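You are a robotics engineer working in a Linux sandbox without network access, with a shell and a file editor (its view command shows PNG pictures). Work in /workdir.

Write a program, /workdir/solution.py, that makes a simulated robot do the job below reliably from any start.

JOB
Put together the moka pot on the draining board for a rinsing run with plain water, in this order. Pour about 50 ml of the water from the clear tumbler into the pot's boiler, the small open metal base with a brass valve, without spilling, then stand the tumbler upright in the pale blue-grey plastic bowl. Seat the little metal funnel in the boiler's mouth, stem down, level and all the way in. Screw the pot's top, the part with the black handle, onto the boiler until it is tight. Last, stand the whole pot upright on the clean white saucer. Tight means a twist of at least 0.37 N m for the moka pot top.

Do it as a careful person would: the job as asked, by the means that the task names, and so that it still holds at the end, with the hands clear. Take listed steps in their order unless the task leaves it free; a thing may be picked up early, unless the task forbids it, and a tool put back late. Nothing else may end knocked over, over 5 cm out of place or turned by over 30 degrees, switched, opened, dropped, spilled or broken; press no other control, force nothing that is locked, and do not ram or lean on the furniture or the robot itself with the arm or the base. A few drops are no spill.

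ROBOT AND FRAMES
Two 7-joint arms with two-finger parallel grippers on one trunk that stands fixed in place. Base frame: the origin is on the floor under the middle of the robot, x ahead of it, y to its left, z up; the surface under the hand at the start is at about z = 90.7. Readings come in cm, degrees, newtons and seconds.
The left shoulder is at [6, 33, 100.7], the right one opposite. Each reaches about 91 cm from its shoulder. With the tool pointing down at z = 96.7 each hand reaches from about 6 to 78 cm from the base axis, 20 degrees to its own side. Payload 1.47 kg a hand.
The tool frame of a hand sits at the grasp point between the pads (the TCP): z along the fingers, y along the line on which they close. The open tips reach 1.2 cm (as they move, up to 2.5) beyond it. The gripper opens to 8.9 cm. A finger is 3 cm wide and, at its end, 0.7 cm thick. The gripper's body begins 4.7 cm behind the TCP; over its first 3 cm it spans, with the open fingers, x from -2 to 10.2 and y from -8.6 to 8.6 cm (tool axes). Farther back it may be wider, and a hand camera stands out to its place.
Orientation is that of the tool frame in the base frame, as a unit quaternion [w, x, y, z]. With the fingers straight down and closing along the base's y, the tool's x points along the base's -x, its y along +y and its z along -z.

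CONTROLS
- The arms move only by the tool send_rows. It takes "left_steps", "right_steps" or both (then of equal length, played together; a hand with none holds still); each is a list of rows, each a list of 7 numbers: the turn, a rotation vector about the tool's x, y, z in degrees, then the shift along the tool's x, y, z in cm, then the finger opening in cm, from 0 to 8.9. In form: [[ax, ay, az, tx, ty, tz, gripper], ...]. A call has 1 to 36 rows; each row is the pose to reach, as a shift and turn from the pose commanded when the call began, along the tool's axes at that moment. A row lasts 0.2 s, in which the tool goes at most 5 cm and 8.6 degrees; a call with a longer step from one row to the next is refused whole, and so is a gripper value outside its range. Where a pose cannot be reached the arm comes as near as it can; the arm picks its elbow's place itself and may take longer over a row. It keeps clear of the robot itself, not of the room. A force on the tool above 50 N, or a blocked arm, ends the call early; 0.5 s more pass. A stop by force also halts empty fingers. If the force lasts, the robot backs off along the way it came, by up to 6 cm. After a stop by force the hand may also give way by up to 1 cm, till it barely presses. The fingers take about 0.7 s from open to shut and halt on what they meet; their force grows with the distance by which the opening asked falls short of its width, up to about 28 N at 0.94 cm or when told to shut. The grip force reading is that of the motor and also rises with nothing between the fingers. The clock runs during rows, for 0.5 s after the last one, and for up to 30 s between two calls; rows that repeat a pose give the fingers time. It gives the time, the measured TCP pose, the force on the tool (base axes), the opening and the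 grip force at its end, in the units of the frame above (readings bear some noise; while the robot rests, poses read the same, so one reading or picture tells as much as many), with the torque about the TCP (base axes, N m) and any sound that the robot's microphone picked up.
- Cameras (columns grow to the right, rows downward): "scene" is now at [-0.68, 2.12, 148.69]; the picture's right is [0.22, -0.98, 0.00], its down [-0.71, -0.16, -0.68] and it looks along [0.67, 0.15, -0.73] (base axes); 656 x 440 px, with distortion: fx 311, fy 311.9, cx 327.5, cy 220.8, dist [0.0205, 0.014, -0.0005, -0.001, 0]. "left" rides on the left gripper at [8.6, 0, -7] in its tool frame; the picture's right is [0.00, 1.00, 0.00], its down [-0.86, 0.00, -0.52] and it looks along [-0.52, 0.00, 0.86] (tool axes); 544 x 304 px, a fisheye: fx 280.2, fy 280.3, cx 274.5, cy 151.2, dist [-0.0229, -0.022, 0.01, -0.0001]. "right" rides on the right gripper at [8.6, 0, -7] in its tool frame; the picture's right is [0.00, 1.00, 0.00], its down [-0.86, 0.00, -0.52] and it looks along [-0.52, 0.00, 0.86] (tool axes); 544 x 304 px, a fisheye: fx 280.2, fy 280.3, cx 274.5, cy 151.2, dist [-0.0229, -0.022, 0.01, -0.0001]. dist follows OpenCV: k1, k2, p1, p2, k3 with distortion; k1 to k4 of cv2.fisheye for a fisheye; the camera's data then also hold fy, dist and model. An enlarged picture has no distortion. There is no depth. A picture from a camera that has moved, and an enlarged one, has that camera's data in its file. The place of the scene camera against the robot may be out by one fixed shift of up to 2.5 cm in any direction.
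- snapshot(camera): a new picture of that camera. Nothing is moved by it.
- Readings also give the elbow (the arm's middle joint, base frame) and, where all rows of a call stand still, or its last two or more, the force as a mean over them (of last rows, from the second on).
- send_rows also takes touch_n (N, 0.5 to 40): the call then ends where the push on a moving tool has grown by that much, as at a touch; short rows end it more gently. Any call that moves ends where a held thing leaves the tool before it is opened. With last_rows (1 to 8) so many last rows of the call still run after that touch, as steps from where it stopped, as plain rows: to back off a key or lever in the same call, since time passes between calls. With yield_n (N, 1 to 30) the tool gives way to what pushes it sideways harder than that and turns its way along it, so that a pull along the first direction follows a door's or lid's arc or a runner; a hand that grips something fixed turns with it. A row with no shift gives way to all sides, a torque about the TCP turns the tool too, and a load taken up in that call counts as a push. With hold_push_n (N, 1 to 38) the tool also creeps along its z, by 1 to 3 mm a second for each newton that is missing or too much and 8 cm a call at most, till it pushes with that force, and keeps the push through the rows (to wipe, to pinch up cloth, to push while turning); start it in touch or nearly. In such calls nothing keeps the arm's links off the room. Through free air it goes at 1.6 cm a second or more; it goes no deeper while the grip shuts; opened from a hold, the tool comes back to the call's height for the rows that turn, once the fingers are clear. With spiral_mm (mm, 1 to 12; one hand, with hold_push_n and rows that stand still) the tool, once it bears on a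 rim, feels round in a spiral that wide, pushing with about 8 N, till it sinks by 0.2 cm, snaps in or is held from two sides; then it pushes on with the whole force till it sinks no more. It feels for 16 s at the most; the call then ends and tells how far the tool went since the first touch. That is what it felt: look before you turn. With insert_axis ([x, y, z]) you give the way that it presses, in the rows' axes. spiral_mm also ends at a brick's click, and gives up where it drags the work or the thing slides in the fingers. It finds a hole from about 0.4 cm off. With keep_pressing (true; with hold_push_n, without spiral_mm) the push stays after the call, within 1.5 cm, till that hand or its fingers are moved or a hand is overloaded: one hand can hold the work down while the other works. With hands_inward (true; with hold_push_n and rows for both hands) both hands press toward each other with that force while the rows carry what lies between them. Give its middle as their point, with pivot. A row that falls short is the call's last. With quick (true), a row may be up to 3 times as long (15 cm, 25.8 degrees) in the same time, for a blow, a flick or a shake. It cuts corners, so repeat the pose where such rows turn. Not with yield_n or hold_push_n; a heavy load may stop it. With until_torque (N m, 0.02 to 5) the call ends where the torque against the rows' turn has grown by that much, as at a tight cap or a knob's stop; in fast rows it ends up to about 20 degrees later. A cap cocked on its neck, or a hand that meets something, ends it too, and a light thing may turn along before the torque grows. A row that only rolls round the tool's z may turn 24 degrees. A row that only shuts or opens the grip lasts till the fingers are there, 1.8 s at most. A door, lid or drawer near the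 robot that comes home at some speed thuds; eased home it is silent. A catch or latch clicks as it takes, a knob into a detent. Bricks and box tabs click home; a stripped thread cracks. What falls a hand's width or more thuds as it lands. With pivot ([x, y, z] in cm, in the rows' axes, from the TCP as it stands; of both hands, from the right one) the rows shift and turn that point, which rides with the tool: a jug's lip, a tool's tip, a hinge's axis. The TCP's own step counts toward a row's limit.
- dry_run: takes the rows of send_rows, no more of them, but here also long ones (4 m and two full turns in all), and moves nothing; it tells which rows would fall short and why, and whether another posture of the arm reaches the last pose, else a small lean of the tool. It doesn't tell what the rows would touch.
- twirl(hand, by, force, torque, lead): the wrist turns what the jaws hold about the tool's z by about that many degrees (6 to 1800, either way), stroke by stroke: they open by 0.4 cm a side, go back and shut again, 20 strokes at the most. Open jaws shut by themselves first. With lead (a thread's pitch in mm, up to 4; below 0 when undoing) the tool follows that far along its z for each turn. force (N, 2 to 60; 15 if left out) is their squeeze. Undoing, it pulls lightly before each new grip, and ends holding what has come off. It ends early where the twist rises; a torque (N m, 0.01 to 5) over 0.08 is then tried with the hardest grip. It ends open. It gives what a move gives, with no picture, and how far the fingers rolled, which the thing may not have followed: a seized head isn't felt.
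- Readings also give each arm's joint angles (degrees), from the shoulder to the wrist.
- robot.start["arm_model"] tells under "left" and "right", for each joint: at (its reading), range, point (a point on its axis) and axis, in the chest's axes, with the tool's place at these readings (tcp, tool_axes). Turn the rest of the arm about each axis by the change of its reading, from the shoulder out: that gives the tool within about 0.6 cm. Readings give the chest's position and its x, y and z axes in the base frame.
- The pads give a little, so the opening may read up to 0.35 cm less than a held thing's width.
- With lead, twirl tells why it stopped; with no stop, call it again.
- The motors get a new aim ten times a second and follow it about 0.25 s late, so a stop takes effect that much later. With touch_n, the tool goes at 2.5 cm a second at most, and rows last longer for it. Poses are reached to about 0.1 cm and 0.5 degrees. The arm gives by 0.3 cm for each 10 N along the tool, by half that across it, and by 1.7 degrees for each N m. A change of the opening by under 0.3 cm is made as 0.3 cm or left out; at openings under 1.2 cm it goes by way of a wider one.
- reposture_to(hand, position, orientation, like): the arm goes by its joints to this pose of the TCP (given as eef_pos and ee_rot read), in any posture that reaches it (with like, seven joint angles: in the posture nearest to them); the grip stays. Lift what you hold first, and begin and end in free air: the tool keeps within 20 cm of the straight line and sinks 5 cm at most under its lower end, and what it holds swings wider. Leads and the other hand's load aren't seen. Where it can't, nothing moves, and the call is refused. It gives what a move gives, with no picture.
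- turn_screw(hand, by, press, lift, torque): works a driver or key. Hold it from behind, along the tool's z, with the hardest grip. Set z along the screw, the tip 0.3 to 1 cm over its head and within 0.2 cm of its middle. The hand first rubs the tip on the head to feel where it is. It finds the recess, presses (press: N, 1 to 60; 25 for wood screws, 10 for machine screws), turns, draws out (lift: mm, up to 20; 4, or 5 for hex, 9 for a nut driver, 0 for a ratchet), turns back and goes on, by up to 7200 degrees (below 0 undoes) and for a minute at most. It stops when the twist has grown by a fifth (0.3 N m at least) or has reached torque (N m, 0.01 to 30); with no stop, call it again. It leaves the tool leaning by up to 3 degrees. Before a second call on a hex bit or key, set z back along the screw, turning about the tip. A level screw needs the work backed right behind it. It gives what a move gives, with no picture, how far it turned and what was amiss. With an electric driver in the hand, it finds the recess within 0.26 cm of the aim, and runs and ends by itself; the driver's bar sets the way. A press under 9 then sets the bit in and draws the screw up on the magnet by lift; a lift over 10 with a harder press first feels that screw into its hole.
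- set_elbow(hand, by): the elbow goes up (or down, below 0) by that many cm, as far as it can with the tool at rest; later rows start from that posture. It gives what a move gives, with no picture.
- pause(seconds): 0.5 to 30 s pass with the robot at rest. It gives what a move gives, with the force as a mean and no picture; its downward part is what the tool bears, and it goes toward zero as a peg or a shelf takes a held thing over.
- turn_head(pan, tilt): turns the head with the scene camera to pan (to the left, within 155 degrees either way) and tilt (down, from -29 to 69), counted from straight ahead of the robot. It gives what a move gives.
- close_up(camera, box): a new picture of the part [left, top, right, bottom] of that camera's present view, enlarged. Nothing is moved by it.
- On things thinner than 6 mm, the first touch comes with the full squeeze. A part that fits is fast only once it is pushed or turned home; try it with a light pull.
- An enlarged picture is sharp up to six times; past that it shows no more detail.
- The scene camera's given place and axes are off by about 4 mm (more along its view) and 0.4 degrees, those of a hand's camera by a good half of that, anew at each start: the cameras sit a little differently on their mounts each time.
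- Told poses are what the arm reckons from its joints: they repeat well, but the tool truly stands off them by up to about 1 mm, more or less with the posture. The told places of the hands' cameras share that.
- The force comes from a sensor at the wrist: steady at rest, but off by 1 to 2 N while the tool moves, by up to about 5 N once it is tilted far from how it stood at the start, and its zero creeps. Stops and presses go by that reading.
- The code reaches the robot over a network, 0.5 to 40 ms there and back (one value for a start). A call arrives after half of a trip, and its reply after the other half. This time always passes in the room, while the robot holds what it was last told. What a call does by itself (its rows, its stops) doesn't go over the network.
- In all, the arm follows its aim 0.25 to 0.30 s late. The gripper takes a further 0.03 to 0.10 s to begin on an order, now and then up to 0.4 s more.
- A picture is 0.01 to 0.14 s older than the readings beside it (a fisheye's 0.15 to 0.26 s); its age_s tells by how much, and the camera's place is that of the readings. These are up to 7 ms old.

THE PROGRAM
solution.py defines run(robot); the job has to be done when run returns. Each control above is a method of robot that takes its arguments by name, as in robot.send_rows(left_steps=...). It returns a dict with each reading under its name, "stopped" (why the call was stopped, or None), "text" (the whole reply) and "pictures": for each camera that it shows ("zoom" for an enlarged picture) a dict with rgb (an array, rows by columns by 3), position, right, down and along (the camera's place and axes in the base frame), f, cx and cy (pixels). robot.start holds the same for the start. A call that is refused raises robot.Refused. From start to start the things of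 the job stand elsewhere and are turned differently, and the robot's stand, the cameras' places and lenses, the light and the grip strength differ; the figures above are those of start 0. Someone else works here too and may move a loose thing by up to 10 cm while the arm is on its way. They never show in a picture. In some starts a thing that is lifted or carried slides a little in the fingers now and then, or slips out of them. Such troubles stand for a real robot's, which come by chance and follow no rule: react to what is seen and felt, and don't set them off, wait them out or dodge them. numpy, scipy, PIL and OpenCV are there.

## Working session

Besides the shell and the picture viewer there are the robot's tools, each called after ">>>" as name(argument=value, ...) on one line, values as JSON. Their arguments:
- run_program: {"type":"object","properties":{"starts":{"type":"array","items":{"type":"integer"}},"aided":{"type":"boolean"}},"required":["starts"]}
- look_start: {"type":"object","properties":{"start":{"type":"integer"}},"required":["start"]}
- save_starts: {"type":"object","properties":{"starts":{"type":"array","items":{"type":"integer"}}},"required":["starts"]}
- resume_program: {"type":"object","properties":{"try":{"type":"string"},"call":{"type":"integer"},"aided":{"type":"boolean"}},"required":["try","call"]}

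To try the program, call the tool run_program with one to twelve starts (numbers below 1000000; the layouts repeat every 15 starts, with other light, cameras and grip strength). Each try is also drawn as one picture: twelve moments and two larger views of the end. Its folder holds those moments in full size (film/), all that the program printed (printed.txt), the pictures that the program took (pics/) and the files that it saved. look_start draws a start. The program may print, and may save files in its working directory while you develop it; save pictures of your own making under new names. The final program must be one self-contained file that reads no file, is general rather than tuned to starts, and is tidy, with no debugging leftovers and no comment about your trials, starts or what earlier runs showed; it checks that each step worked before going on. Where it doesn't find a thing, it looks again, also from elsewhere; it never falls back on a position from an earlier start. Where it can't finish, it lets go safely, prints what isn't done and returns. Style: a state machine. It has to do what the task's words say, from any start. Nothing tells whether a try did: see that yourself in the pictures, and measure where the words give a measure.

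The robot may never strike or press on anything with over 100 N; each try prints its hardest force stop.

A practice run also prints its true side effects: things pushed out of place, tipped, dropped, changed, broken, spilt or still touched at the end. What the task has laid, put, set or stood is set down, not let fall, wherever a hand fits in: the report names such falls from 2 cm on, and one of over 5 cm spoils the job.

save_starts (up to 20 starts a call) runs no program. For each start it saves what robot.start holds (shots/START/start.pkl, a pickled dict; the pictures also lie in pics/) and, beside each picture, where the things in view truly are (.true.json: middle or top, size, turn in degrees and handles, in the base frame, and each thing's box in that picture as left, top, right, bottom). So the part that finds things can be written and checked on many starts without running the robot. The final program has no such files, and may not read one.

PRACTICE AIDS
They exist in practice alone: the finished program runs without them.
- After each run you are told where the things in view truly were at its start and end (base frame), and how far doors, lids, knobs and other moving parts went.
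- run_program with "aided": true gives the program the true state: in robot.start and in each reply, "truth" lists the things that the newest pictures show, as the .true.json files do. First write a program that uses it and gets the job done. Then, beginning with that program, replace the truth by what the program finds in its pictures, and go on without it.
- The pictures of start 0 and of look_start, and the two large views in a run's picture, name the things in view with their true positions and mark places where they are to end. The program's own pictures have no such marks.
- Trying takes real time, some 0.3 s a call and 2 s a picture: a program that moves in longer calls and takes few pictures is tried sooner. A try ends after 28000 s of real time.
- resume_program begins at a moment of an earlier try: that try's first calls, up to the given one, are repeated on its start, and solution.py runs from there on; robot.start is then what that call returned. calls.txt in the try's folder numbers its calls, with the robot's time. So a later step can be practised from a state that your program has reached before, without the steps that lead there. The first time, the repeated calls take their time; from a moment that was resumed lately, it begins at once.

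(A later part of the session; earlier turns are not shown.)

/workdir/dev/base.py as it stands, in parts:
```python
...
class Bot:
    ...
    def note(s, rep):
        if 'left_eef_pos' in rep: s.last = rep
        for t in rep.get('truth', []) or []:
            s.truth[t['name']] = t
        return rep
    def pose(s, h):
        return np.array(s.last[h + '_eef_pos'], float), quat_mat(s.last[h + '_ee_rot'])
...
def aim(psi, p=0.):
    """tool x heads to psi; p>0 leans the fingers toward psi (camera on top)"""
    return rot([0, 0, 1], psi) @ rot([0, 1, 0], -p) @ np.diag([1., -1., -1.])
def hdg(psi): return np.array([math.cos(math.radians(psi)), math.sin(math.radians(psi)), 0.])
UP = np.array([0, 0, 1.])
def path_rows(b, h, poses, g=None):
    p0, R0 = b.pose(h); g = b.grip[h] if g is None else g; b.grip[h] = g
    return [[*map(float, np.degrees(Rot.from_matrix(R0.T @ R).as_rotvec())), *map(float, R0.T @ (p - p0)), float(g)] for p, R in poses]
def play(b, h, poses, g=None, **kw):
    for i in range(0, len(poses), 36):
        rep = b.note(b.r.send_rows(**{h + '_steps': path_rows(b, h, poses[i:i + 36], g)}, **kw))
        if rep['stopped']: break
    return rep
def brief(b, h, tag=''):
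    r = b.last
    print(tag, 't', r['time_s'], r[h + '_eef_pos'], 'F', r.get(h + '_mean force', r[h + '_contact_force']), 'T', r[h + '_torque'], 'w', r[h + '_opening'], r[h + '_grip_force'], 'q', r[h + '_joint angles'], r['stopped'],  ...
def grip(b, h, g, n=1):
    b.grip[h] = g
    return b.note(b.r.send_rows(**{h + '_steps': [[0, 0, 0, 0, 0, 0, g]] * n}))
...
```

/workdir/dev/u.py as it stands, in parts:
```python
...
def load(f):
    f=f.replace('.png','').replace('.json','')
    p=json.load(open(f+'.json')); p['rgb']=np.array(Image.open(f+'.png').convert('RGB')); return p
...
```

```bash
cd /workdir; cat dev/e8.py; cat dev/e7.py; cat dev/u.py; cat dev/mont.py
```

```text
def tr(b, cam='scene', names=('moka pot boiler', 'moka pot top')):
    rep = b.note(b.r.snapshot(camera=cam))
    print('   ', [(t['name'][9:], t['centre'], t.get('yaw'), t.get('tilt'), t.get('foot_top_z', t.get('now'))) for t in rep['truth'] if t['name'] in names])
    return rep
def roll(b, h, deg, step, **kw):
    n = max(1, math.ceil(abs(deg) / step)); g = b.grip[h]
    return b.note(b.r.send_rows(**{h + '_steps': [[0, 0, deg * k / n, 0, 0, 0, g] for k in range(1, n + 1)]}, **kw))
def run(robot):
    b = Bot(robot); h = 'right'
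    for s in range(3):
        grip(b, h, 8.9, 2)
        p, R = b.pose(h); b.move(h, p + [0, 0, 3.5], R)
        roll(b, h, -360 if s == 0 else -180, 20); brief(b, h, 'back')
        b.move(h, p, b.pose(h)[1], v=1); grip(b, h, 0, 3); brief(b, h, 'gripped'); tr(b, 'left')
        for i in range(4):
            rep = roll(b, h, 45, 5, hold_push_n=15, until_torque=.3)
            brief(b, h, 'turn %d' % (45 * i + 45)); tr(b, 'left')
    cam = Cam(tr(b, 'left')['pictures']['left']); cx, cy = cam.project([42.8, 10.25, 96])
    zbox(b, 'left', [cx - 60, cy - 60, cx + 60, cy + 60])
def tr(b, cam='scene', names=('moka pot boiler', 'moka pot top', 'moka pot funnel', 'moka pot lid')):
    rep = b.note(b.r.snapshot(camera=cam))
    print('   ', [(t['name'][9:], t['centre'], t.get('yaw'), t.get('tilt'), t.get('foot_top_z', t.get('now'))) for t in rep['truth'] if t['name'] in names])
    return rep
def run(robot):
    b = Bot(robot)
    T = dict(b.truth)
    bo = np.array([42.8, 10.25, 96.02])
    Ro = tool(-55, 52); cp = bo - hdg(-55) * 27; cp[2] = 98.5; po = cp - Ro @ CAM_AT
    b.move('left', [35, 40, 120], tool(0))
    Ro = aim(180 - 70 + 360, -52); cp = bo - hdg(-70) * 27; cp[2] = 99.5; po = cp - Ro @ CAM_AT
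    b.move('left', [35, 35, 120], aim(300)); b.move('left', [35, 35, 120], aim(400)); b.move('left', [35, 35, 120], aim(470))
    b.move('left', po + [0, 0, 10], Ro); b.move('left', po, Ro); brief(b, 'left')
    cam = Cam(tr(b, 'left')['pictures']['left']); cx, cy = cam.project(bo + [0, 0, 2])
    box = [cx - 85, cy - 85, cx + 85, cy + 85]
    f = np.array([65.7, -11.3, 95.72]); h = 'right'
    R = aim(90)
    b.move(h, f + [0, 0, 12], R, g=6.5)
    b.move(h, f + [0, 0, 2.3 - .5], R, v=1.5); brief(b, h, 'at funnel')
    robot.snapshot(camera=h)
    grip(b, h, 4.3, 4); brief(b, h, 'gripped')
    b.move(h, f + [0, 0, 12], R, v=2); b.note(robot.pause(seconds=1)); brief(b, h, 'lifted'); tr(b, h)
    R = aim(180)
    b.move(h, bo + [0, 0, 12], R, v=3); brief(b, h); tr(b, h); zbox(b, 'left', box)
    b.move(h, bo + [0, 0, 4.5], R, v=1); brief(b, h); zbox(b, 'left', box)
    b.move(h, bo + [0, 0, 1], R, v=.2, touch_n=2); brief(b, h, 'touch'); zbox(b, 'left', box); tr(b, 'left')
    grip(b, h, 6, 3); zbox(b, 'left', box); tr(b, 'left')
    b.move(h, bo + [0, 0, 8], R, v=2); zoom(b, h, bo, 60); tr(b, h)
    grip(b, h, 3.4, 3)
    b.move(h, bo + [0, 0, 3.2], R, v=2)
    b.move(h, bo + [0, 0, 1], R, v=.2, touch_n=4); brief(b, h, 'press'); zbox(b, 'left', box); tr(b, 'left')
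    b.move(h, bo + [0, 0, 12], R, v=2, g=8.9)
    t = np.array([61.0, 3.1, 97.55]); R = aim(90)
    b.move(h, t + [0, 0, 12], R); robot.snapshot(camera=h)
    b.move(h, t + [0, 0, -1.0], R, v=1, touch_n=4); brief(b, h, 'at top'); robot.snapshot(camera=h)
    grip(b, h, 0, 3); brief(b, h, 'gripped')
    b.move(h, t + [0, 0, 10], R, v=2); b.note(robot.pause(seconds=1)); brief(b, h, 'lifted'); tr(b, h)
    R = aim(180)
    b.move(h, bo + [0, 0, 9], R, v=2); brief(b, h); tr(b, 'left'); zbox(b, 'left', box)
    b.move(h, bo + [0, 0, 4], R, v=.2, touch_n=3); brief(b, h, 'touch'); print(b.last['text']); zbox(b, 'left', box); tr(b, 'left')
    for i in range(11):
        g = b.grip[h]
        rep = b.note(robot.send_rows(right_steps=[[0, 0, 6 * k, 0, 0, 0, g] for k in range(1, 6)], hold_push_n=6, until_torque=.3))
        brief(b, h, 'turn %d' % (30 * i + 30)); tr(b, 'left')
        if i % 3 == 0: zbox(b, 'left', box)
        if rep['stopped']: print(rep['text']); break
    print(rep['text'])
import sys, json, glob, os
sys.path.insert(0,'/workdir/dev')
from base import *
from PIL import Image
def load(f):
    f=f.replace('.png','').replace('.json','')
    p=json.load(open(f+'.json')); p['rgb']=np.array(Image.open(f+'.png').convert('RGB')); return p
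def sil(cam,uL,uR,axis):
    out=[]
    for uv in (uL,uR):
        d=ray(cam,uv); o=cam.pos; t=((np.array(axis)-o[:2])@d[:2])/(d[:2]@d[:2]); P=o+t*d
        s=d[0]*(P[1]-axis[1])-d[1]*(P[0]-axis[0]); out.append((s/np.linalg.norm(d[:2]),P[2]))
    return 'r=%.3f off=%.2f z=%.2f %.2f'%(abs(out[0][0]-out[1][0])/2,(out[0][0]+out[1][0])/2,out[0][1],out[1][1])
def front(cam,uv,axis,r):
    d=ray(cam,uv); o=cam.pos; a=d[:2]@d[:2]; e=o[:2]-axis; bq=e@d[:2]; c=e@e-r*r
    s=np.sqrt(bq*bq-a*c); return [round(float(o[2]+d[2]*t),2) for t in ((-bq-s)/a,(-bq+s)/a)]
import sys
from PIL import Image, ImageDraw
def mont(files,out,cols=3,w=520):
    ims=[Image.open(f).convert('RGB') if isinstance(f,str) else f for f in files]
    ims=[i.resize((w,int(i.height*w/i.width)),Image.LANCZOS) for i in ims]
    h=max(i.height for i in ims); rows=(len(ims)+cols-1)//cols
    M=Image.new('RGB',(w*cols,h*rows))
    for k,i in enumerate(ims):
        if isinstance(files[k],str): ImageDraw.Draw(i).text((3,3),'/'.join(files[k].split('/')[-3:]),fill=(255,255,0))
        M.paste(i,(w*(k%cols),h*(k//cols)))
    M.save(out)
if __name__=='__main__':
    mont(sys.argv[4:],sys.argv[1],int(sys.argv[2]),int(sys.argv[3]))
```

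View /workdir/start0/pics/000_scene.png

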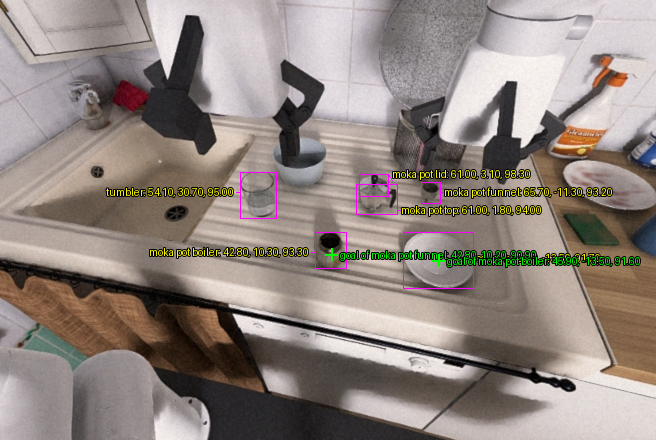

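```bash
cd /workdir; tail -15 runs/011_start0/calls.txt; tail -30 runs/011_start0/printed.txt | cut -c1-400; cat shots/0/pics/*scene*.true.json | head -c 3000; ls shots/0/pics shots/0
```

```text
105 116.2 s send_rows
106 118.5 s send_rows
107 119.7 s send_rows
108 121.2 s send_rows
109 121.2 s snapshot
110 124.4 s send_rows
111 124.4 s snapshot
112 126.7 s send_rows
113 126.8 s snapshot
114 129.1 s send_rows
115 129.1 s snapshot
116 131.5 s send_rows
117 131.5 s snapshot
118 131.5 s snapshot
119 131.5 s close_up
    [('boiler', [43.0, 10.3, 93.3], 20.0, 0, [90.5, 96.1]), ('top', [44.2, 10.1, 98.7], -15.0, 0, [95.2, 102.2])]
turn 90 t 91.9 [42.99, 10.46, 101.18] F [1.4, 2.8, 14.8] T [-0.12, 0.03, 0.07] w 6.96 27.8 q [74.3, 20.0, -30.3, 86.9, 10.2, 74.8, -77.5] None []
    [('boiler', [43.1, 10.3, 93.3], 19.0, 0, [90.5, 96.1]), ('top', [43.7, 9.3, 98.7], -59.0, 0, [95.2, 102.2])]
turn 135 t 94.4 [43.1, 10.43, 101.15] F [2.4, 1.3, 14.9] T [-0.21, -0.24, 0.08] w 6.96 27.9 q [77.8, 20.5, -34.5, 87.3, 11.4, 74.4, -33.1] None []
    [('boiler', [43.1, 10.2, 93.3], 19.0, 0, [90.5, 96.1]), ('top', [42.7, 9.1, 98.7], -105.0, 0, [95.2, 102.1])]
turn 180 t 96.7 [43.11, 10.37, 101.04] F [1.5, 1.6, 13.8] T [-0.19, -0.26, 0.07] w 7.0 28.0 q [80.9, 21.7, -39.0, 87.0, 13.8, 75.1, 10.0] None []
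    [('boiler', [43.0, 10.2, 93.3], 19.0, 0, [90.5, 96.1]), ('top', [42.0, 9.7, 98.6], -149.0, 0, [95.2, 102.1])]
back t 101.4 [42.87, 10.34, 103.5] F [-0.2, 0.2, -0.2] T [-0.02, -0.02, 0.0] w 8.88 0.1 q [61.6, 18.7, -15.0, 82.5, 5.0, 79.3, -164.0] None []
gripped t 103.9 [43.14, 10.26, 101.1] F [-0.21, 0.57, 0.08] T [0.02, 0.02, -0.01] w 7.0 28.1 q [61.3, 19.0, -14.7, 86.0, 5.1, 75.5, -164.1] None []
    [('boiler', [43.1, 10.1, 93.3], 18.0, 0, [90.5, 96.1]), ('top', [42.0, 9.6, 98.6], -150.0, 0, [95.2, 102.1])]
turn 45 t 106.2 [43.33, 10.27, 101.0] F [-1.6, -3.1, 15.0] T [-0.14, -0.07, 0.06] w 7.04 27.4 q [64.3, 18.8, -18.3, 86.9, 6.1, 74.2, -119.9] None []
    [('boiler', [43.2, 10.2, 93.3], 14.0, 0, [90.5, 96.1]), ('top', [42.0, 10.6, 98.6], 165.0, 0, [95.1, 102.1])]
turn 90 t 108.6 [43.28, 10.27, 100.97] F [-2.4, -2.4, 14.0] T [-0.1, 0.05, 0.03] w 6.96 27.8 q [67.3, 19.2, -22.1, 86.9, 7.4, 74.3, -75.7] None []
    [('boiler', [43.2, 10.2, 93.3], 13.0, 0, [90.5, 96.1]), ('top', [42.6, 11.4, 98.6], 120.0, 0, [95.1, 102.1])]
turn 135 t 111.1 [43.25, 10.46, 100.9] F [-1.6, -0.3, 13.8] T [0.03, -0.25, 0.09] w 6.96 27.6 q [70.9, 19.5, -26.1, 87.4, 8.6, 73.7, -31.3] None []
    [('boiler', [43.2, 10.4, 93.3], 9.0, 0, [90.5, 96.1]), ('top', [43.6, 11.7, 98.5], 75.0, 0, [95.1, 102.0])]
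turn 180 t 113.4 [43.42, 10.42, 100.79] F [0.8, 0.2, 14.5] T [-0.01, -0.16, 0.19] w 7.04 27.2 q [74.1, 20.5, -30.4, 87.0, 10.4, 74.2, 12.1] None []
    [('boiler', [43.5, 10.4, 93.3], -29.0, 0, [90.5, 96.1]), ('top', [44.5, 11.1, 98.5], 31.0, 0, [95.1, 102.0])]
back t 118.5 [43.22, 10.31, 103.15] F [0.1, -0.1, 0.0] T [0.02, 0.02, 0.0] w 8.88 0.1 q [53.2, 18.5, -4.9, 82.7, 1.7, 78.5, -162.1] None []
gripped t 121.2 [43.43, 10.34, 100.87] F [-0.34, -0.34, 1.49] T [-0.02, -0.03, 0.0] w 7.12 27.8 q [56.2, 19.0, -8.6, 85.9, 3.1, 74.9, -162.9] None []
    [('boiler', [43.6, 10.3, 93.3], -26.0, 0, [90.5, 96.1]), ('top', [44.6, 11.1, 98.5], 35.0, 0, [95.1, 102.0])]
turn 45 t 124.4 [43.57, 10.59, 100.68] F [0.3, 1.3, 14.6] T [0.08, -0.12, 0.16] w 7.12 27.3 q [59.3, 18.7, -12.3, 87.1, 4.4, 73.1, -119.2] None []
    [('boiler', [43.7, 10.4, 93.3], -71.0, 0, [90.5, 96.1]), ('top', [44.9, 10.3, 98.5], -11.0, 0, [95.1, 102.0])]
turn 90 t 126.7 [43.62, 10.62, 100.58] F [-0.1, 0.5, 15.1] T [0.0, -0.17, 0.15] w 7.12 27.2 q [62.6, 19.3, -16.2, 86.9, 5.3, 73.2, -74.9] None []
    [('boiler', [43.6, 10.4, 93.3], -116.0, 0, [90.5, 96.1]), ('top', [44.4, 9.4, 98.6], -57.0, 0, [95.1, 102.0])]
turn 135 t 129.1 [43.72, 10.48, 100.57] F [1.7, -0.1, 14.3] T [-0.18, -0.21, 0.21] w 7.08 27.0 q [65.9, 19.8, -20.4, 86.6, 6.7, 73.6, -30.9] None []
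    [('boiler', [43.6, 10.3, 93.3], -162.0, 0, [90.5, 96.1]), ('top', [43.4, 9.1, 98.6], -102.0, 0, [95.1, 102.0])]
turn 180 t 131.5 [43.83, 10.32, 100.57] F [4.3, 0.0, 14.6] T [-0.5, -0.27, 0.18] w 7.12 27.5 q [69.3, 20.5, -24.9, 86.3, 8.1, 74.3, 13.4] None []
    [('boiler', [43.7, 10.2, 93.3], 153.0, 0, [90.5, 96.1]), ('top', [42.7, 9.5, 98.6], -148.0, 0, [95.1, 102.0])]
    [('boiler', [43.7, 10.2, 93.3], 153.0, 0, [90.5, 96.1]), ('top', [42.7, 9.5, 98.6], -148.0, 0, [95.1, 102.0])]
{"time_s": 0.0, "things": [{"name": "tumbler", "centre": [54.1, 30.7, 95.0], "size": [8.0, 7.8, 9.2], "yaw": -146.0, "tilt": 0, "foot_top_z": [90.4, 99.6], "box": [240, 172, 276, 218]}, {"name": "moka pot boiler", "centre": [42.8, 10.3, 93.3], "size": [6.9, 7.0, 5.5], "yaw": 144.0, "tilt": 0, "foot_top_z": [90.5, 96.1], "box": [315, 232, 346, 268]}, {"name": "moka pot funnel", "centre": [65.7, -11.3, 93.2], "size": [4.7, 4.5, 5.1], "yaw": -2.0, "tilt": 0, "foot_top_z": [90.7, 95.8], "box": [421, 182, 440, 203]}, {"name": "moka boiler", "top": [42.8, 10.2, 90.9], "size": [4.6, 4.6], "yaw": 144.0}, {"name": "saucer", "centre": [45.9, -13.5, 91.7], "size": [15.0, 14.8, 2.0], "yaw": -151.0, "tilt": 0, "foot_top_z": [90.6, 92.8], "box": [403, 232, 473, 288]}, {"name": "moka pot lid", "centre": [61.0, 3.1, 98.3], "handles": [[61.0, 3.1, 99.9]], "moves": "turns", "axis": [1.0, 0.0, 0.0], "pivot": [61.0, -0.8, 97.7], "now": -0.0, "shut_open": [0.0, 110.0], "box": [359, 174, 388, 196]}, {"name": "moka pot top", "centre": [61.0, 1.8, 94.0], "size": [9.8, 7.0, 6.9], "yaw": -90.0, "tilt": 0, "foot_top_z": [90.6, 97.5], "box": [356, 184, 397, 214]}]}shots/0:
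pics
start.pkl

shots/0/pics:
000_left.json
000_left.png
000_left.true.json
000_right.json
000_right.png
000_right.true.json
000_scene.json
000_scene.png
000_scene.true.json
```

```bash
cd /workdir; cat >> dev/base.py <<'EOF'

def angles(R, near):
    """heading and pitch of a tool frame, heading nearest to `near`"""
    psi = math.degrees(math.atan2(R[0, 1], -R[1, 1]))
    psi += 360 * round((near - psi) / 360)
    f = hdg(psi)
    return psi, math.degrees(math.atan2(R[:, 2] @ f, -R[2, 2]))
def line(b, h, near, way, v=4., w=8.):
    p, R = b.pose(h); psi, pit = angles(R, near); out = []
    for q, s, t in way:
        q = np.asarray(q, float)
        n = max(1, math.ceil(np.linalg.norm(q - p) / v), math.ceil(math.hypot(s - psi, t - pit) / w))
        out += [(p + (q - p) * k / n, aim(psi + (s - psi) * k / n, pit + (t - pit) * k / n)) for k in range(1, n + 1)]
        p, psi, pit = q, s, t
    return out
def tr(b, cam='scene', names=('moka pot boiler', 'moka pot top')):
    rep = b.note(b.r.snapshot(camera=cam))
    print('   ', [(t['name'][9:], t['centre'], t.get('yaw'), t.get('tilt'), t.get('foot_top_z', t.get('now'))) for t in rep['truth'] if t['name'] in names])
    return rep
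def roll(b, h, deg, step, **kw):
    n = max(1, math.ceil(abs(deg) / step)); g = b.grip[h]
    return b.note(b.r.send_rows(**{h + '_steps': [[0, 0, deg * k / n, 0, 0, 0, g] for k in range(1, n + 1)]}, **kw))
EOF
cat > dev/e9.py <<'EOF'
def run(robot):
    rep = robot.pause(seconds=.5); robot.start.update(rep)
    b = Bot(robot); h = 'right'
    brief(b, h, 'start')
    grip(b, h, 8.9, 2); brief(b, h, 'open')
    p, R = b.pose(h); psi, _ = angles(R, 0); print('psi', psi)
    play(b, h, line(b, h, psi, [(p + 4 * UP, psi, 0), (p + 4 * UP, psi + 180, 0)])); brief(b, h, 'up')
    p = np.array([43.7, 10.2, 101.1]); psi += 180
    play(b, h, line(b, h, psi, [(p, psi, 0)], v=1)); grip(b, h, 0, 3); brief(b, h, 'gripped'); tr(b, 'left')
    b.note(robot.pause(seconds=1)); brief(b, h, 'rest')
    L = 'left'; pl, Rl = b.pose(L)
    play(b, L, line(b, L, 470, [([32, 35, 120], 470, -30), ([32, 35, 120], 310, 0)])); brief(b, L)
    P = np.array([45, 0, 101.1 + 9])
    play(b, h, line(b, h, psi, [(p + 2 * UP, psi, 0)], v=1)); b.note(robot.pause(seconds=1)); brief(b, h, 'lifted')
    play(b, h, line(b, h, psi, [(p + 9 * UP, psi, 0), (P, psi, 0)], v=2)); b.note(robot.pause(seconds=1)); brief(b, h, 'lifted'); tr(b)
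    zf = 90.5 + 9
    for s in (270, 290, 310, 330):
        g = np.array([45, 0, zf + 1.3]) - hdg(s) * .8
        rows = path_rows(b, L, [(g - hdg(s) * 10 + 10 * UP, aim(s, 45)), (g - hdg(s) * 10, aim(s, 90)), (g, aim(s, 90))])
        d = robot.dry_run(left_steps=rows); print(s, {k: v for k, v in d.items() if k != 'truth'})
    s = 300; g = np.array([45, 0, zf + 1.3]) - hdg(s) * .8
    play(b, L, line(b, L, 310, [(g - hdg(s) * 10 + 10 * UP, s, 45), (g - hdg(s) * 10, s, 90)])); brief(b, L); tr(b, L); tr(b)
    play(b, L, line(b, L, 310, [(g, s, 90)], v=1), touch_n=4); brief(b, L); tr(b, L); tr(b)
    grip(b, L, 0, 3); b.note(robot.pause(seconds=1)); brief(b, L); brief(b, h); tr(b, L)
    for i in range(12):
        rep = roll(b, h, 5, 1); b.note(robot.pause(seconds=.5)); brief(b, h, 'turn %d' % (5 * i + 5)); print('      L', b.last['left_mean force'], b.last['left_torque'], b.last['left_opening'], angles(b.pose(h)[1], psi))
        tr(b, L)
        if abs(b.last['right_torque'][2]) > .6: break
    print(rep['text'])
EOF
cat dev/base.py dev/e9.py > solution.py
```

```text
(no output)
```

>>> resume_program(try="runs/011_start0", call=119, aided=true)

```text
start 0: the program ran to its end; ended at 196 s after 62 calls; force stops 0; side effects: moka top is still touched; picture: runs/012_start0/film.png
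truly, at the start (base frame, cm): tumbler middle [54.1, 30.7, 95.0], turned -146.0 degrees; moka pot boiler middle [42.8, 10.3, 93.3], turned 144.0 degrees; moka pot funnel middle [65.7, -11.3, 93.2], turned -2.0 degrees; moka boiler top [42.8, 10.2, 90.9], turned 144.0 degrees; saucer middle [45.9, -13.5, 91.7], turned -151.0 degrees; moka pot lid middle [61.0, 3.1, 98.3], turned to -0.0 degrees (shut 0.0, open 110.0); moka pot top middle [61.0, 1.8, 94.0], turned -90.0 degrees
truly, at the end (base frame, cm): tumbler middle [54.1, 30.7, 95.0], turned -146.0 degrees; moka pot boiler middle [45.0, 0.0, 102.2], turned 92.0 degrees; suds bowl top [70.3, 24.6, 90.8], turned 112.0 degrees; moka boiler top [45.0, -0.1, 99.9], turned 92.0 degrees; saucer middle [45.9, -13.5, 91.7], turned -151.0 degrees; moka pot lid middle [45.0, 0.0, 111.7], turned to -0.0 degrees (shut 0.0, open 110.0); moka pot top middle [43.9, 0.5, 107.5], turned 152.0 degrees; dishwasher start key middle [30.4, 13.7, 73.5], slid to -0.0 (shut 0.0, open 0.2); dishwasher power key middle [30.4, 25.8, 72.9], slid to -0.0 (shut 0.0, open 0.2); small plastic bowl middle [70.3, 24.6, 94.2], turned 112.0 degrees; dishwasher programme dial middle [29.7, -13.7, 72.9], turned to 0.0 degrees (shut 0.0, open 180.0); mesh basket middle [80.0, -10.9, 98.3], turned -90.0 degrees
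truly, parts that move: moka pot lid turns from 0 (shut) to 110 (open) degrees: -0 at the start, -0 to -0 on the way, -0 at the end; thirteenth curtain ring slides from 0 (shut) to 552 (open) mm: -0 at the start, -0 to -0 on the way, -0 at the end; twelfth curtain ring slides from 0 (shut) to 509 (open) mm: 0 at the start, 0 to 0 on the way, 0 at the end; dishwasher power key slides from 0 (shut) to 2 (open) mm: -0 at the start, -0 to -0 on the way, -0 at the end; dishwasher start key slides from 0 (shut) to 2 (open) mm: -0 at the start, -0 to -0 on the way, -0 at the end; eleventh curtain ring slides from 0 (shut) to 471 (open) mm: -0 at the start, -0 to -0 on the way, -0 at the end; tenth curtain ring slides from 0 (shut) to 397 (open) mm: -0 at the start, -0 to -0 on the way, -0 at the end; dishwasher programme dial turns from 0 (shut) to 180 (open) degrees: 0 at the start, 0 to 0 on the way, 0 at the end
    L [-0.6, 0.45, -0.19] [-0.01, -0.02, 0.04] 0.0 (170.24404138751564, -0.23818759760792255)
    [('boiler', [45.0, -0.1, 102.2], 113.0, 0, [99.4, 105.0]), ('top', [43.8, 0.1, 107.5], 172.0, 0, [104.0, 111.0])]
turn 45 t 188.5 [45.02, 0.01, 110.08] F [-0.21, -0.05, -2.21] T [0.04, -0.07, 0.0] w 7.04 27.6 q [44.9, 7.2, -5.1, 86.4, 0.4, 86.5, -125.1] None []
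      L [-0.58, 0.47, -0.22] [-0.01, -0.02, 0.04] 0.0 (165.0529772715162, -0.24226426813516067)
    [('boiler', [45.1, 0.0, 102.2], 107.0, 0, [99.4, 105.0]), ('top', [43.9, 0.2, 107.5], 167.0, 0, [104.0, 111.0])]
turn 50 t 191.1 [44.97, -0.02, 110.1] F [-0.15, -0.1, -2.32] T [0.03, -0.02, 0.01] w 7.04 27.6 q [45.0, 7.0, -5.2, 86.5, 0.6, 86.4, -120.3] None []
      L [-0.55, 0.46, -0.22] [-0.02, -0.02, 0.04] 0.0 (160.07696680320507, 0.0)
    [('boiler', [45.0, -0.1, 102.2], 103.0, 0, [99.5, 105.0]), ('top', [43.8, 0.3, 107.5], 162.0, 0, [104.0, 111.0])]
turn 55 t 193.7 [45.0, -0.0, 110.11] F [-0.32, -0.15, -2.39] T [0.04, -0.05, 0.01] w 7.04 27.7 q [45.1, 7.1, -5.3, 86.5, 0.6, 86.4, -115.5] None []
      L [-0.53, 0.49, -0.21] [-0.03, -0.03, 0.0] 0.0 (155.29037011140326, -0.11191955908464286)
    [('boiler', [45.0, 0.0, 102.2], 98.0, 0, [99.5, 105.0]), ('top', [43.9, 0.4, 107.5], 157.0, 0, [104.0, 111.0])]
turn 60 t 196.2 [45.01, 0.01, 110.11] F [-0.09, -0.08, -2.38] T [0.01, -0.01, 0.01] w 7.04 27.4 q [45.2, 7.1, -5.4, 86.4, 0.6, 86.5, -110.1] None []
      L [-0.52, 0.51, -0.23] [-0.03, -0.03, 0.02] 0.0 (149.98220130319353, -0.11066920526796857)
    [('boiler', [45.0, 0.0, 102.2], 92.0, 0, [99.5, 105.0]), ('top', [43.9, 0.5, 107.5], 152.0, 0, [104.0, 111.0])]
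time_s: 195.2
left_eef_pos: [39.47, 8.46, 100.72]
left_ee_rot: [0.347, 0.615, -0.351, 0.615]
left_contact_force: [-0.6, 0.5, -0.2]
left_torque: [-0.02, -0.02, 0.03]
left_opening: 0.0
left_grip_force: 22.7
left_joint angles: [102.1, -99.4, -84.5, 175.3, 17.1, -39.4, -106.1]
left_elbow: [17.19, 60.18, 96.39]
right_eef_pos: [45.01, 0.01, 110.11]
right_ee_rot: [0.001, 0.26, 0.966, 0.0]
right_contact_force: [-0.1, -0.2, -2.3]
right_torque: [0.02, -0.02, 0.01]
right_opening: 7.04
right_grip_force: 28.1
right_joint angles: [45.2, 7.1, -5.4, 86.4, 0.6, 86.5, -110.1]
right_elbow: [12.62, -27.1, 129.09]
right joints allow a turn about the tool's z of: [280.0, -60.0]
chest position: [0.01, 0.0, 100.69]
chest axes: [[1.0, 0.0, 0.0], [0.0, 1.0, 0.0], [0.0, 0.0, 1.0]]
head pan, tilt: [12.6, 47.1]
hardest press of base, trunk or arm so far: 54 N
stops so far: 1
```

```bash
cd /workdir; head -40 runs/012_start0/printed.txt | cut -c1-700; ls runs/012_start0/pics | head -30
```

```text
start t 132.5 [43.83, 10.29, 100.57] F [4.18, -0.15, 14.45] T [-0.48, -0.26, 0.13] w 7.12 27.9 q [69.3, 20.5, -24.9, 86.2, 8.1, 74.4, 13.5] None []
open t 134.6 [43.86, 10.24, 100.63] F [-0.05, 0.0, 0.13] T [0.04, -0.03, 0.0] w 8.84 0.1 q [69.2, 20.7, -24.8, 85.8, 7.7, 74.9, 13.7] None []
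psi 30.262301635880252
up t 139.9 [43.56, 10.29, 103.4] F [-0.5, 0.2, -0.1] T [-0.01, -0.06, 0.0] w 8.84 0.1 q [48.1, 19.7, 0.5, 80.5, 1.2, 80.3, -161.8] None []
gripped t 142.4 [43.69, 10.23, 101.15] F [-0.26, 0.01, 0.24] T [0.04, -0.04, 0.01] w 7.04 28.0 q [48.5, 19.2, 0.6, 84.9, -0.2, 75.8, -161.1] None []
    [('boiler', [43.7, 10.2, 93.3], 153.0, 0, [90.5, 96.1]), ('top', [42.7, 9.6, 98.6], -148.0, 0, [95.1, 102.0])]
rest t 143.9 [43.69, 10.23, 101.15] F [-0.27, -0.05, 0.21] T [0.04, -0.04, 0.01] w 7.04 28.0 q [48.5, 19.2, 0.6, 84.9, -0.2, 75.8, -161.1] None []
 t 149.9 [32.02, 35.02, 119.94] F [-0.6, 0.5, 0.2] T [-0.06, -0.09, 0.0] w 8.88 0.1 q [19.2, -36.0, -12.8, 108.4, -7.6, 106.9, -43.6] None []
lifted t 152.3 [43.67, 10.2, 103.07] F [-0.3, -0.25, -2.65] T [0.05, -0.04, 0.0] w 7.04 27.7 q [48.2, 19.1, 0.9, 81.8, -0.3, 78.9, -161.0] None []
lifted t 156.4 [44.95, 0.01, 110.09] F [-0.19, -0.1, -2.36] T [0.01, -0.04, 0.0] w 7.04 27.5 q [44.0, 7.0, -4.1, 86.6, 0.5, 86.3, -170.2] None []
    [('boiler', [45.0, 0.0, 102.2], 153.0, 0, [99.4, 105.0]), ('top', [44.0, -0.7, 107.5], -148.0, 0, [104.0, 111.0])]
270 {'stopped': None, 'text': 'every row is in reach', 'every row is in reach': '', 'pictures': {}}
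290 {'stopped': None, 'text': 'every row is in reach', 'every row is in reach': '', 'pictures': {}}
310 {'stopped': None, 'text': 'every row is in reach', 'every row is in reach': '', 'pictures': {}}
330 {'stopped': None, 'text': 'every row is in reach', 'every row is in reach': '', 'pictures': {}}
 t 159.9 [39.6, 9.35, 100.7] F [-0.9, 0.2, -0.2] T [-0.03, -0.02, 0.09] w 8.88 0.0 q [97.4, -99.0, -84.3, 175.5, 19.1, -34.1, -107.3] None []
    [('boiler', [45.0, 0.0, 102.2], 153.0, 0, [99.5, 105.0]), ('top', [44.0, -0.7, 107.5], -148.0, 0, [104.0, 111.0])]
    [('boiler', [45.0, 0.0, 102.2], 153.0, 0, [99.5, 105.0]), ('top', [44.0, -0.7, 107.5], -148.0, 0, [104.0, 111.0])]
 t 162.2 [39.46, 8.46, 100.72] F [-0.4, 0.4, -0.2] T [-0.03, -0.03, 0.01] w 8.88 0.0 q [102.2, -99.4, -84.5, 175.3, 17.1, -39.5, -106.1] stopped in row 3 (left hand): the arm was blocked (forearm on something outside); the commanded pose is now the measured one []
    [('boiler', [45.0, 0.0, 102.2], 153.0, 0, [99.5, 105.0]), ('top', [44.0, -0.6, 107.5], -148.0, 0, [104.0, 111.0])]
    [('boiler', [45.0, 0.0, 102.2], 153.0, 0, [99.5, 105.0]), ('top', [44.0, -0.6, 107.5], -148.0, 0, [104.0, 111.0])]
 t 165.5 [39.46, 8.46, 100.72] F [-0.56, 0.38, -0.2] T [-0.03, -0.04, 0.02] w 0.0 22.6 q [102.1, -99.4, -84.5, 175.3, 17.1, -39.4, -106.1] None []
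 t 165.5 [44.97, 0.02, 110.11] F [-0.32, -0.15, -2.47] T [0.04, -0.04, 0.01] w 7.04 28.1 q [44.0, 7.0, -4.0, 86.5, 0.5, 86.4, -170.2] None []
    [('boiler', [45.0, 0.0, 102.2], 153.0, 0, [99.5, 105.0]), ('top', [44.0, -0.7, 107.5], -148.0, 0, [104.0, 111.0])]
turn 5 t 168.0 [45.01, 0.01, 110.11] F [-0.25, -0.04, -2.53] T [0.06, -0.04, -0.01] w 7.04 27.4 q [44.1, 7.0, -4.2, 86.5, 0.5, 86.4, -165.3] None []
      L [-0.57, 0.43, -0.23] [-0.03, -0.03, 0.05] 0.0 (205.18187684882585, -0.11183015903048828)
    [('boiler', [45.1, 0.0, 102.2], 148.0, 0, [99.5, 105.0]), ('top', [44.0, -0.6, 107.5], -153.0, 0, [104.0, 111.0])]
turn 10 t 170.6 [45.01, -0.0, 110.1] F [-0.2, -0.14, -2.25] T [0.02, -0.04, 0.01] w 7.04 27.3 q [44.2, 7.0, -4.3, 86.5, 0.5, 86.4, -160.3] None []
      L [-0.56, 0.44, -0.19] [-0.02, -0.03, 0.04] 0.0 (200.1486457410409, -0.11277679927195433)
    [('boiler', [45.1, 0.0, 102.2], 143.0, 0, [99.5, 105.0]), ('top', [43.9, -0.5, 107.5], -158.0, 0, [104.0, 111.0])]
turn 15 t 173.2 [44.98, -0.03, 110.08] F [-0.22, -0.01, -2.52] T [0.02, -0.02, 0.0] w 7.04 27.8 q [44.3, 7.0, -4.4, 86.6, 0.5, 86.3, -155.4] None []
      L [-0.54, 0.45, -0.18] [-0.04, -0.04, 0.03] 0.0 (195.28772446533222, -0.11358632868737689)
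    [('boiler', [45.0, 0.0, 102.2], 138.0, 0, [99.4, 105.0]), ('top', [43.8, -0.4, 107.5], -163.0, 0, [104.0, 111.0])]
turn 20 t 175.7 [45.0, -0.03, 110.09] F [-0.22, -0.15, -2.37] T [0.03, -0.07, 0.0] w 7.04 27.5 q [44.4, 7.0, -4.5, 86.6, 0.5, 86.4, -150.1] None []
      L [-0.53, 0.42, -0.19] [-0.04, -0.04, 0.04] 0.0 (189.9841523943586, -0.11418054253700449)
    [('boiler', [45.0, 0.0, 102.2], 132.0, 0, [99.4, 105.0]), ('top', [43.8, -0.3, 107.5], -168.0, 0, [104.0, 111.0])]
turn 25 t 178.3 [45.02, -0.03, 110.08] F [-0.24, -0.1, -2.38] T [0.01, -0.03, 0.0] w 7.04 27.8 q [44.5, 7.1, -4.6, 86.5, 0.5, 86.4, -145.3] None []
      L [-0.54, 0.43, -0.22] [-0.02, -0.03, 0.05] 0.0 (185.15818087603824, -0.10931782932171627)
    [('boiler', [45.1, -0.1, 102.2], 128.0, 0, [99.4, 105.0]), ('top', [43.8, -0.2, 107.5], -173.0, 0, [104.0, 111.0])]
turn 30 t 180.8 [45.04, -0.04, 110.08] F [-0.2, -0.17, -2.45] T [0.04, -0.02, 0.0] w 7.04 27.1 q [44.6, 7.1, -4.7, 86.4, 0.5, 86.5, -140.4] None []
142_zoom.json
142_zoom.png
149_left.json
149_left.png
157_scene.json
157_scene.png
163_left.json
163_left.png
164_scene.json
164_scene.png
166_left.json
166_left.png
167_scene.json
167_scene.png
170_left.json
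170_left.png
173_left.json
173_left.png
176_left.json
176_left.png
180_left.json
180_left.png
183_left.json
183_left.png
186_left.json
186_left.png
189_left.json
189_left.png
193_left.json
193_left.png
```

View /workdir/runs/012_start0/film.png

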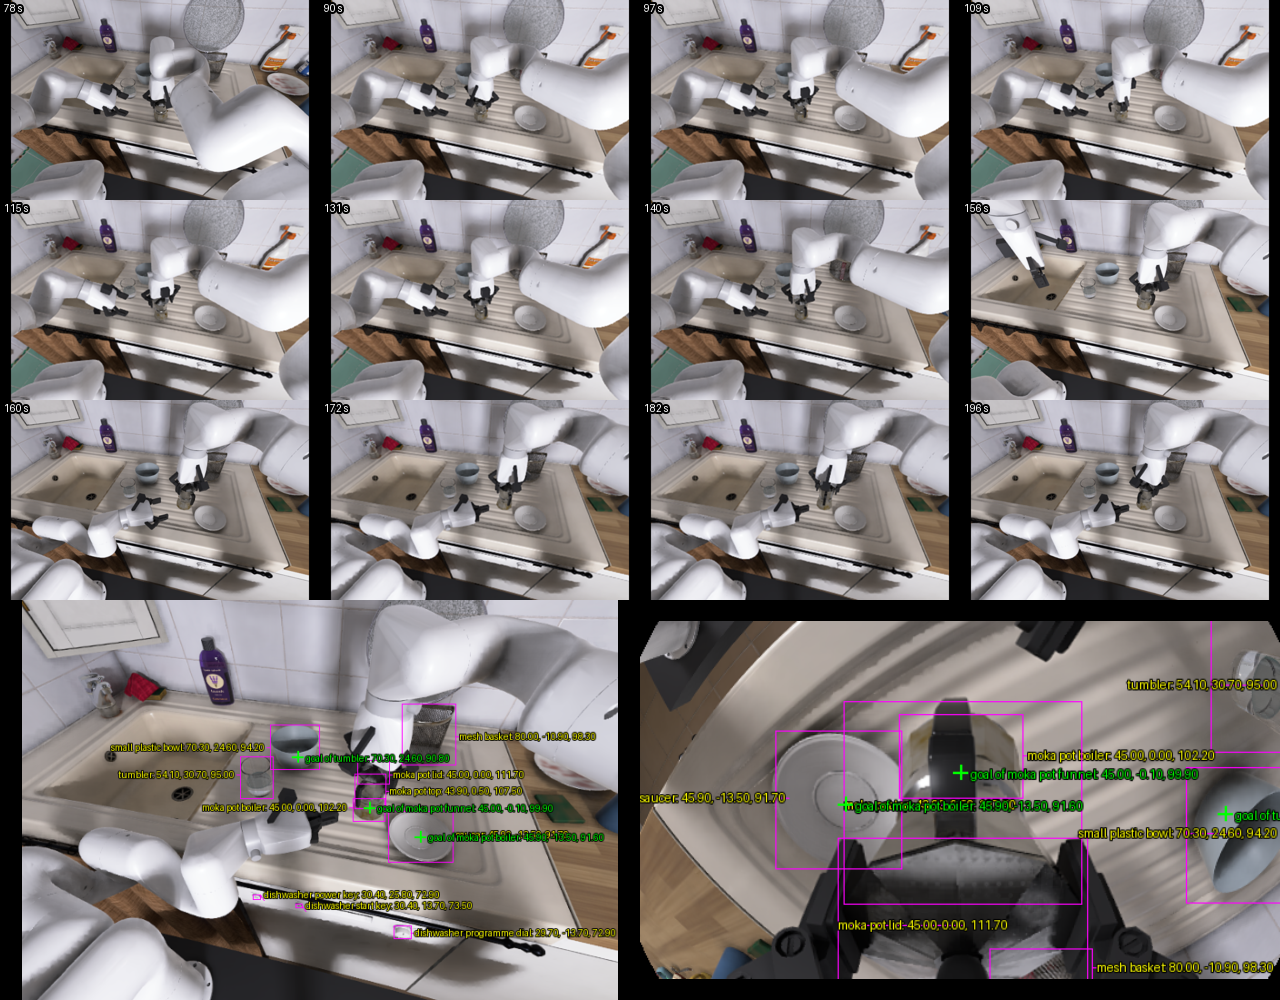

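```bash
cd /workdir; python3 -c "
import pickle,pprint
s=pickle.load(open('shots/0/start.pkl','rb'))
pprint.pprint(s['arm_model'],width=200)
print([k for k in s])
for i in range(15):
    s=pickle.load(open('shots/%d/start.pkl'%i,'rb'))
    print(i,s['left_eef_pos'],s['left_joint angles'],s['right_eef_pos'],s['right_joint angles'],s['chest position'],s['head pan, tilt'])
"
```

```text
{'left': {'at': [50.13, -22.76, -7.26, 81.95, -3.23, 120.53, -138.17],
          'axis': [[0.0, 0.0, -1.0], [0.7675, 0.6411, 0.0], [0.248, -0.2969, -0.9221], [0.6866, 0.7254, -0.0489], [-0.642, 0.5733, -0.5091], [0.6663, 0.7457, -0.0005], [-0.0007, 0.0012, 1.0]],
          'point': [[6.0, 33.0, 0.0], [6.0, 33.0, 0.0], [-1.27, 41.7, 27.02], [2.32, 38.44, 29.03], [21.66, 21.75, 53.13], [21.66, 21.75, 53.13], [27.34, 16.68, 43.44]],
          'range': [[-175.0, 175.0], [-116.0, 118.0], [-175.0, 175.0], [-3.0, 181.0], [-175.0, 175.0], [-95.0, 178.0], [-175.0, 175.0]],
          'slides': [False, False, False, False, False, False, False],
          'tcp': [27.35, 16.66, 28.46],
          'tool_axes': [[-1.0, -0.0009, -0.0007], [-0.0009, 1.0, -0.0012], [0.0007, -0.0012, -1.0]]},
 'right': {'at': [35.58, -7.16, 0.96, 81.24, 0.06, 105.88, -143.47],
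           'axis': [[0.0, 0.0, 1.0], [-0.5818, 0.8133, 0.0], [-0.1014, -0.0725, 0.9922], [-0.5953, 0.8035, -0.0021], [0.7724, 0.5729, 0.2743], [-0.5955, 0.8033, -0.001], [0.0012, -0.0004, -1.0]],
           'point': [[6.0, -33.0, 0.0], [6.0, -33.0, 0.0], [3.03, -35.12, 29.07], [7.21, -32.02, 29.73], [31.95, -13.65, 46.57], [31.95, -13.65, 46.57], [38.07, -9.13, 36.88]],
           'range': [[-175.0, 175.0], [-116.0, 118.0], [-175.0, 175.0], [-3.0, 181.0], [-175.0, 175.0], [-95.0, 178.0], [-175.0, 175.0]],
           'slides': [False, False, False, False, False, False, False],
           'tcp': [38.09, -9.14, 21.9],
           'tool_axes': [[-1.0, -0.0004, -0.0012], [-0.0004, 1.0, -0.0004], [0.0012, -0.0004, -1.0]]}}
['stopped', 'text', 'time_s', 'left_eef_pos', 'left_ee_rot', 'left_contact_force', 'left_torque', 'left_opening', 'left_grip_force', 'left_joint angles', 'left_elbow', 'right_eef_pos', 'right_ee_rot', 'right_contact_force', 'right_torque', 'right_opening', 'right_grip_force', 'right_joint angles', 'right_elbow', 'chest position', 'chest axes', 'head pan, tilt', 'pictures', 'arm_model']
0 [27.35, 16.64, 129.14] [50.1, -22.8, -7.3, 81.9, -3.2, 120.5, -138.2] [38.07, -9.15, 122.6] [35.6, -7.2, 1.0, 81.2, 0.1, 105.9, -143.5] [0.01, 0.0, 100.69] [12.6, 47.1]
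1 [28.26, 27.1, 126.54] [66.4, -38.1, -21.7, 93.2, -15.6, 121.9, -139.4] [31.76, -4.17, 117.06] [42.3, -14.4, 4.8, 98.2, 1.1, 96.1, -133.0] [-0.0, 0.0, 100.7] [10.8, 39.7]
2 [29.93, 25.26, 121.21] [69.2, -42.0, -24.0, 105.5, -17.3, 113.1, -136.0] [31.71, -4.41, 122.04] [40.5, -10.7, 6.2, 85.7, 1.2, 104.9, -133.0] [-0.0, -0.01, 100.7] [16.0, 54.4]
3 [28.43, 14.73, 127.74] [49.6, -21.2, -6.4, 83.9, -2.6, 117.3, -137.6] [30.82, -8.69, 129.12] [37.9, -8.3, 5.4, 69.3, 0.9, 119.1, -136.5] [0.01, -0.01, 100.69] [-7.4, 46.0]
4 [35.74, 16.0, 122.04] [53.8, -19.7, -17.0, 93.0, -5.9, 105.8, -143.9] [30.18, -10.82, 125.84] [40.8, -16.9, 1.2, 84.4, 0.3, 112.5, -137.8] [-0.01, -0.01, 100.69] [-2.8, 40.2]
5 [30.59, 24.38, 129.89] [54.4, -25.0, -18.7, 80.1, -9.3, 123.3, -147.9] [38.58, -6.65, 117.1] [35.4, -8.1, 3.2, 92.0, 0.4, 96.2, -141.4] [-0.01, -0.01, 100.7] [-0.4, 50.7]
6 [35.57, 16.4, 120.86] [61.9, -22.7, -22.4, 96.6, -8.6, 104.2, -141.1] [37.11, -12.57, 120.03] [56.4, -15.7, -17.9, 93.4, -4.7, 101.7, -141.7] [0.0, 0.01, 100.72] [7.8, 51.0]
7 [29.91, 25.39, 123.05] [56.2, -36.9, -18.8, 101.4, -12.2, 113.5, -143.8] [31.94, -2.68, 121.79] [43.1, -8.1, 5.5, 83.7, 0.8, 104.4, -131.2] [-0.0, 0.01, 100.69] [1.6, 49.3]
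8 [32.65, 21.63, 119.52] [66.4, -35.2, -24.5, 105.9, -14.4, 106.3, -138.2] [31.55, -5.41, 124.05] [42.4, -10.1, 4.0, 81.5, 0.8, 108.6, -133.6] [0.02, -0.01, 100.7] [-5.4, 55.5]
9 [31.47, 23.23, 127.95] [74.0, -29.6, -27.3, 84.6, -15.4, 121.2, -138.3] [30.82, -8.7, 129.29] [37.8, -8.1, 5.4, 68.7, 0.9, 119.4, -136.4] [0.01, 0.01, 100.7] [-9.5, 47.6]
10 [35.81, 15.83, 123.84] [59.0, -18.0, -20.7, 87.7, -6.7, 109.0, -143.0] [29.47, -12.61, 128.73] [40.9, -15.7, 0.2, 77.4, -0.1, 118.5, -139.0] [-0.02, 0.02, 100.68] [-10.9, 57.4]
11 [33.74, 19.89, 120.33] [56.1, -28.8, -19.1, 102.3, -9.4, 105.0, -143.2] [37.85, -9.89, 120.09] [43.5, -10.8, -6.3, 89.5, -1.2, 101.3, -143.0] [0.02, 0.0, 100.69] [0.7, 41.1]
12 [34.19, 19.07, 124.04] [62.4, -24.3, -22.8, 91.5, -9.8, 110.8, -142.1] [31.25, -7.09, 126.41] [40.3, -9.9, 4.4, 76.6, 0.8, 113.2, -135.0] [-0.01, -0.01, 100.69] [-10.0, 58.6]
13 [35.86, 15.67, 125.69] [58.3, -15.2, -20.7, 82.0, -5.8, 112.3, -143.9] [28.18, -15.09, 128.27] [51.0, -21.3, -7.2, 82.8, -3.2, 118.3, -137.3] [0.0, 0.0, 100.71] [-9.4, 41.4]
14 [35.57, 16.39, 119.84] [73.4, -25.8, -29.4, 98.8, -12.7, 103.7, -136.6] [34.83, -17.86, 119.35] [66.5, -27.7, -25.2, 102.0, -11.7, 103.2, -138.8] [-0.01, -0.01, 100.7] [-9.2, 42.7]
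```

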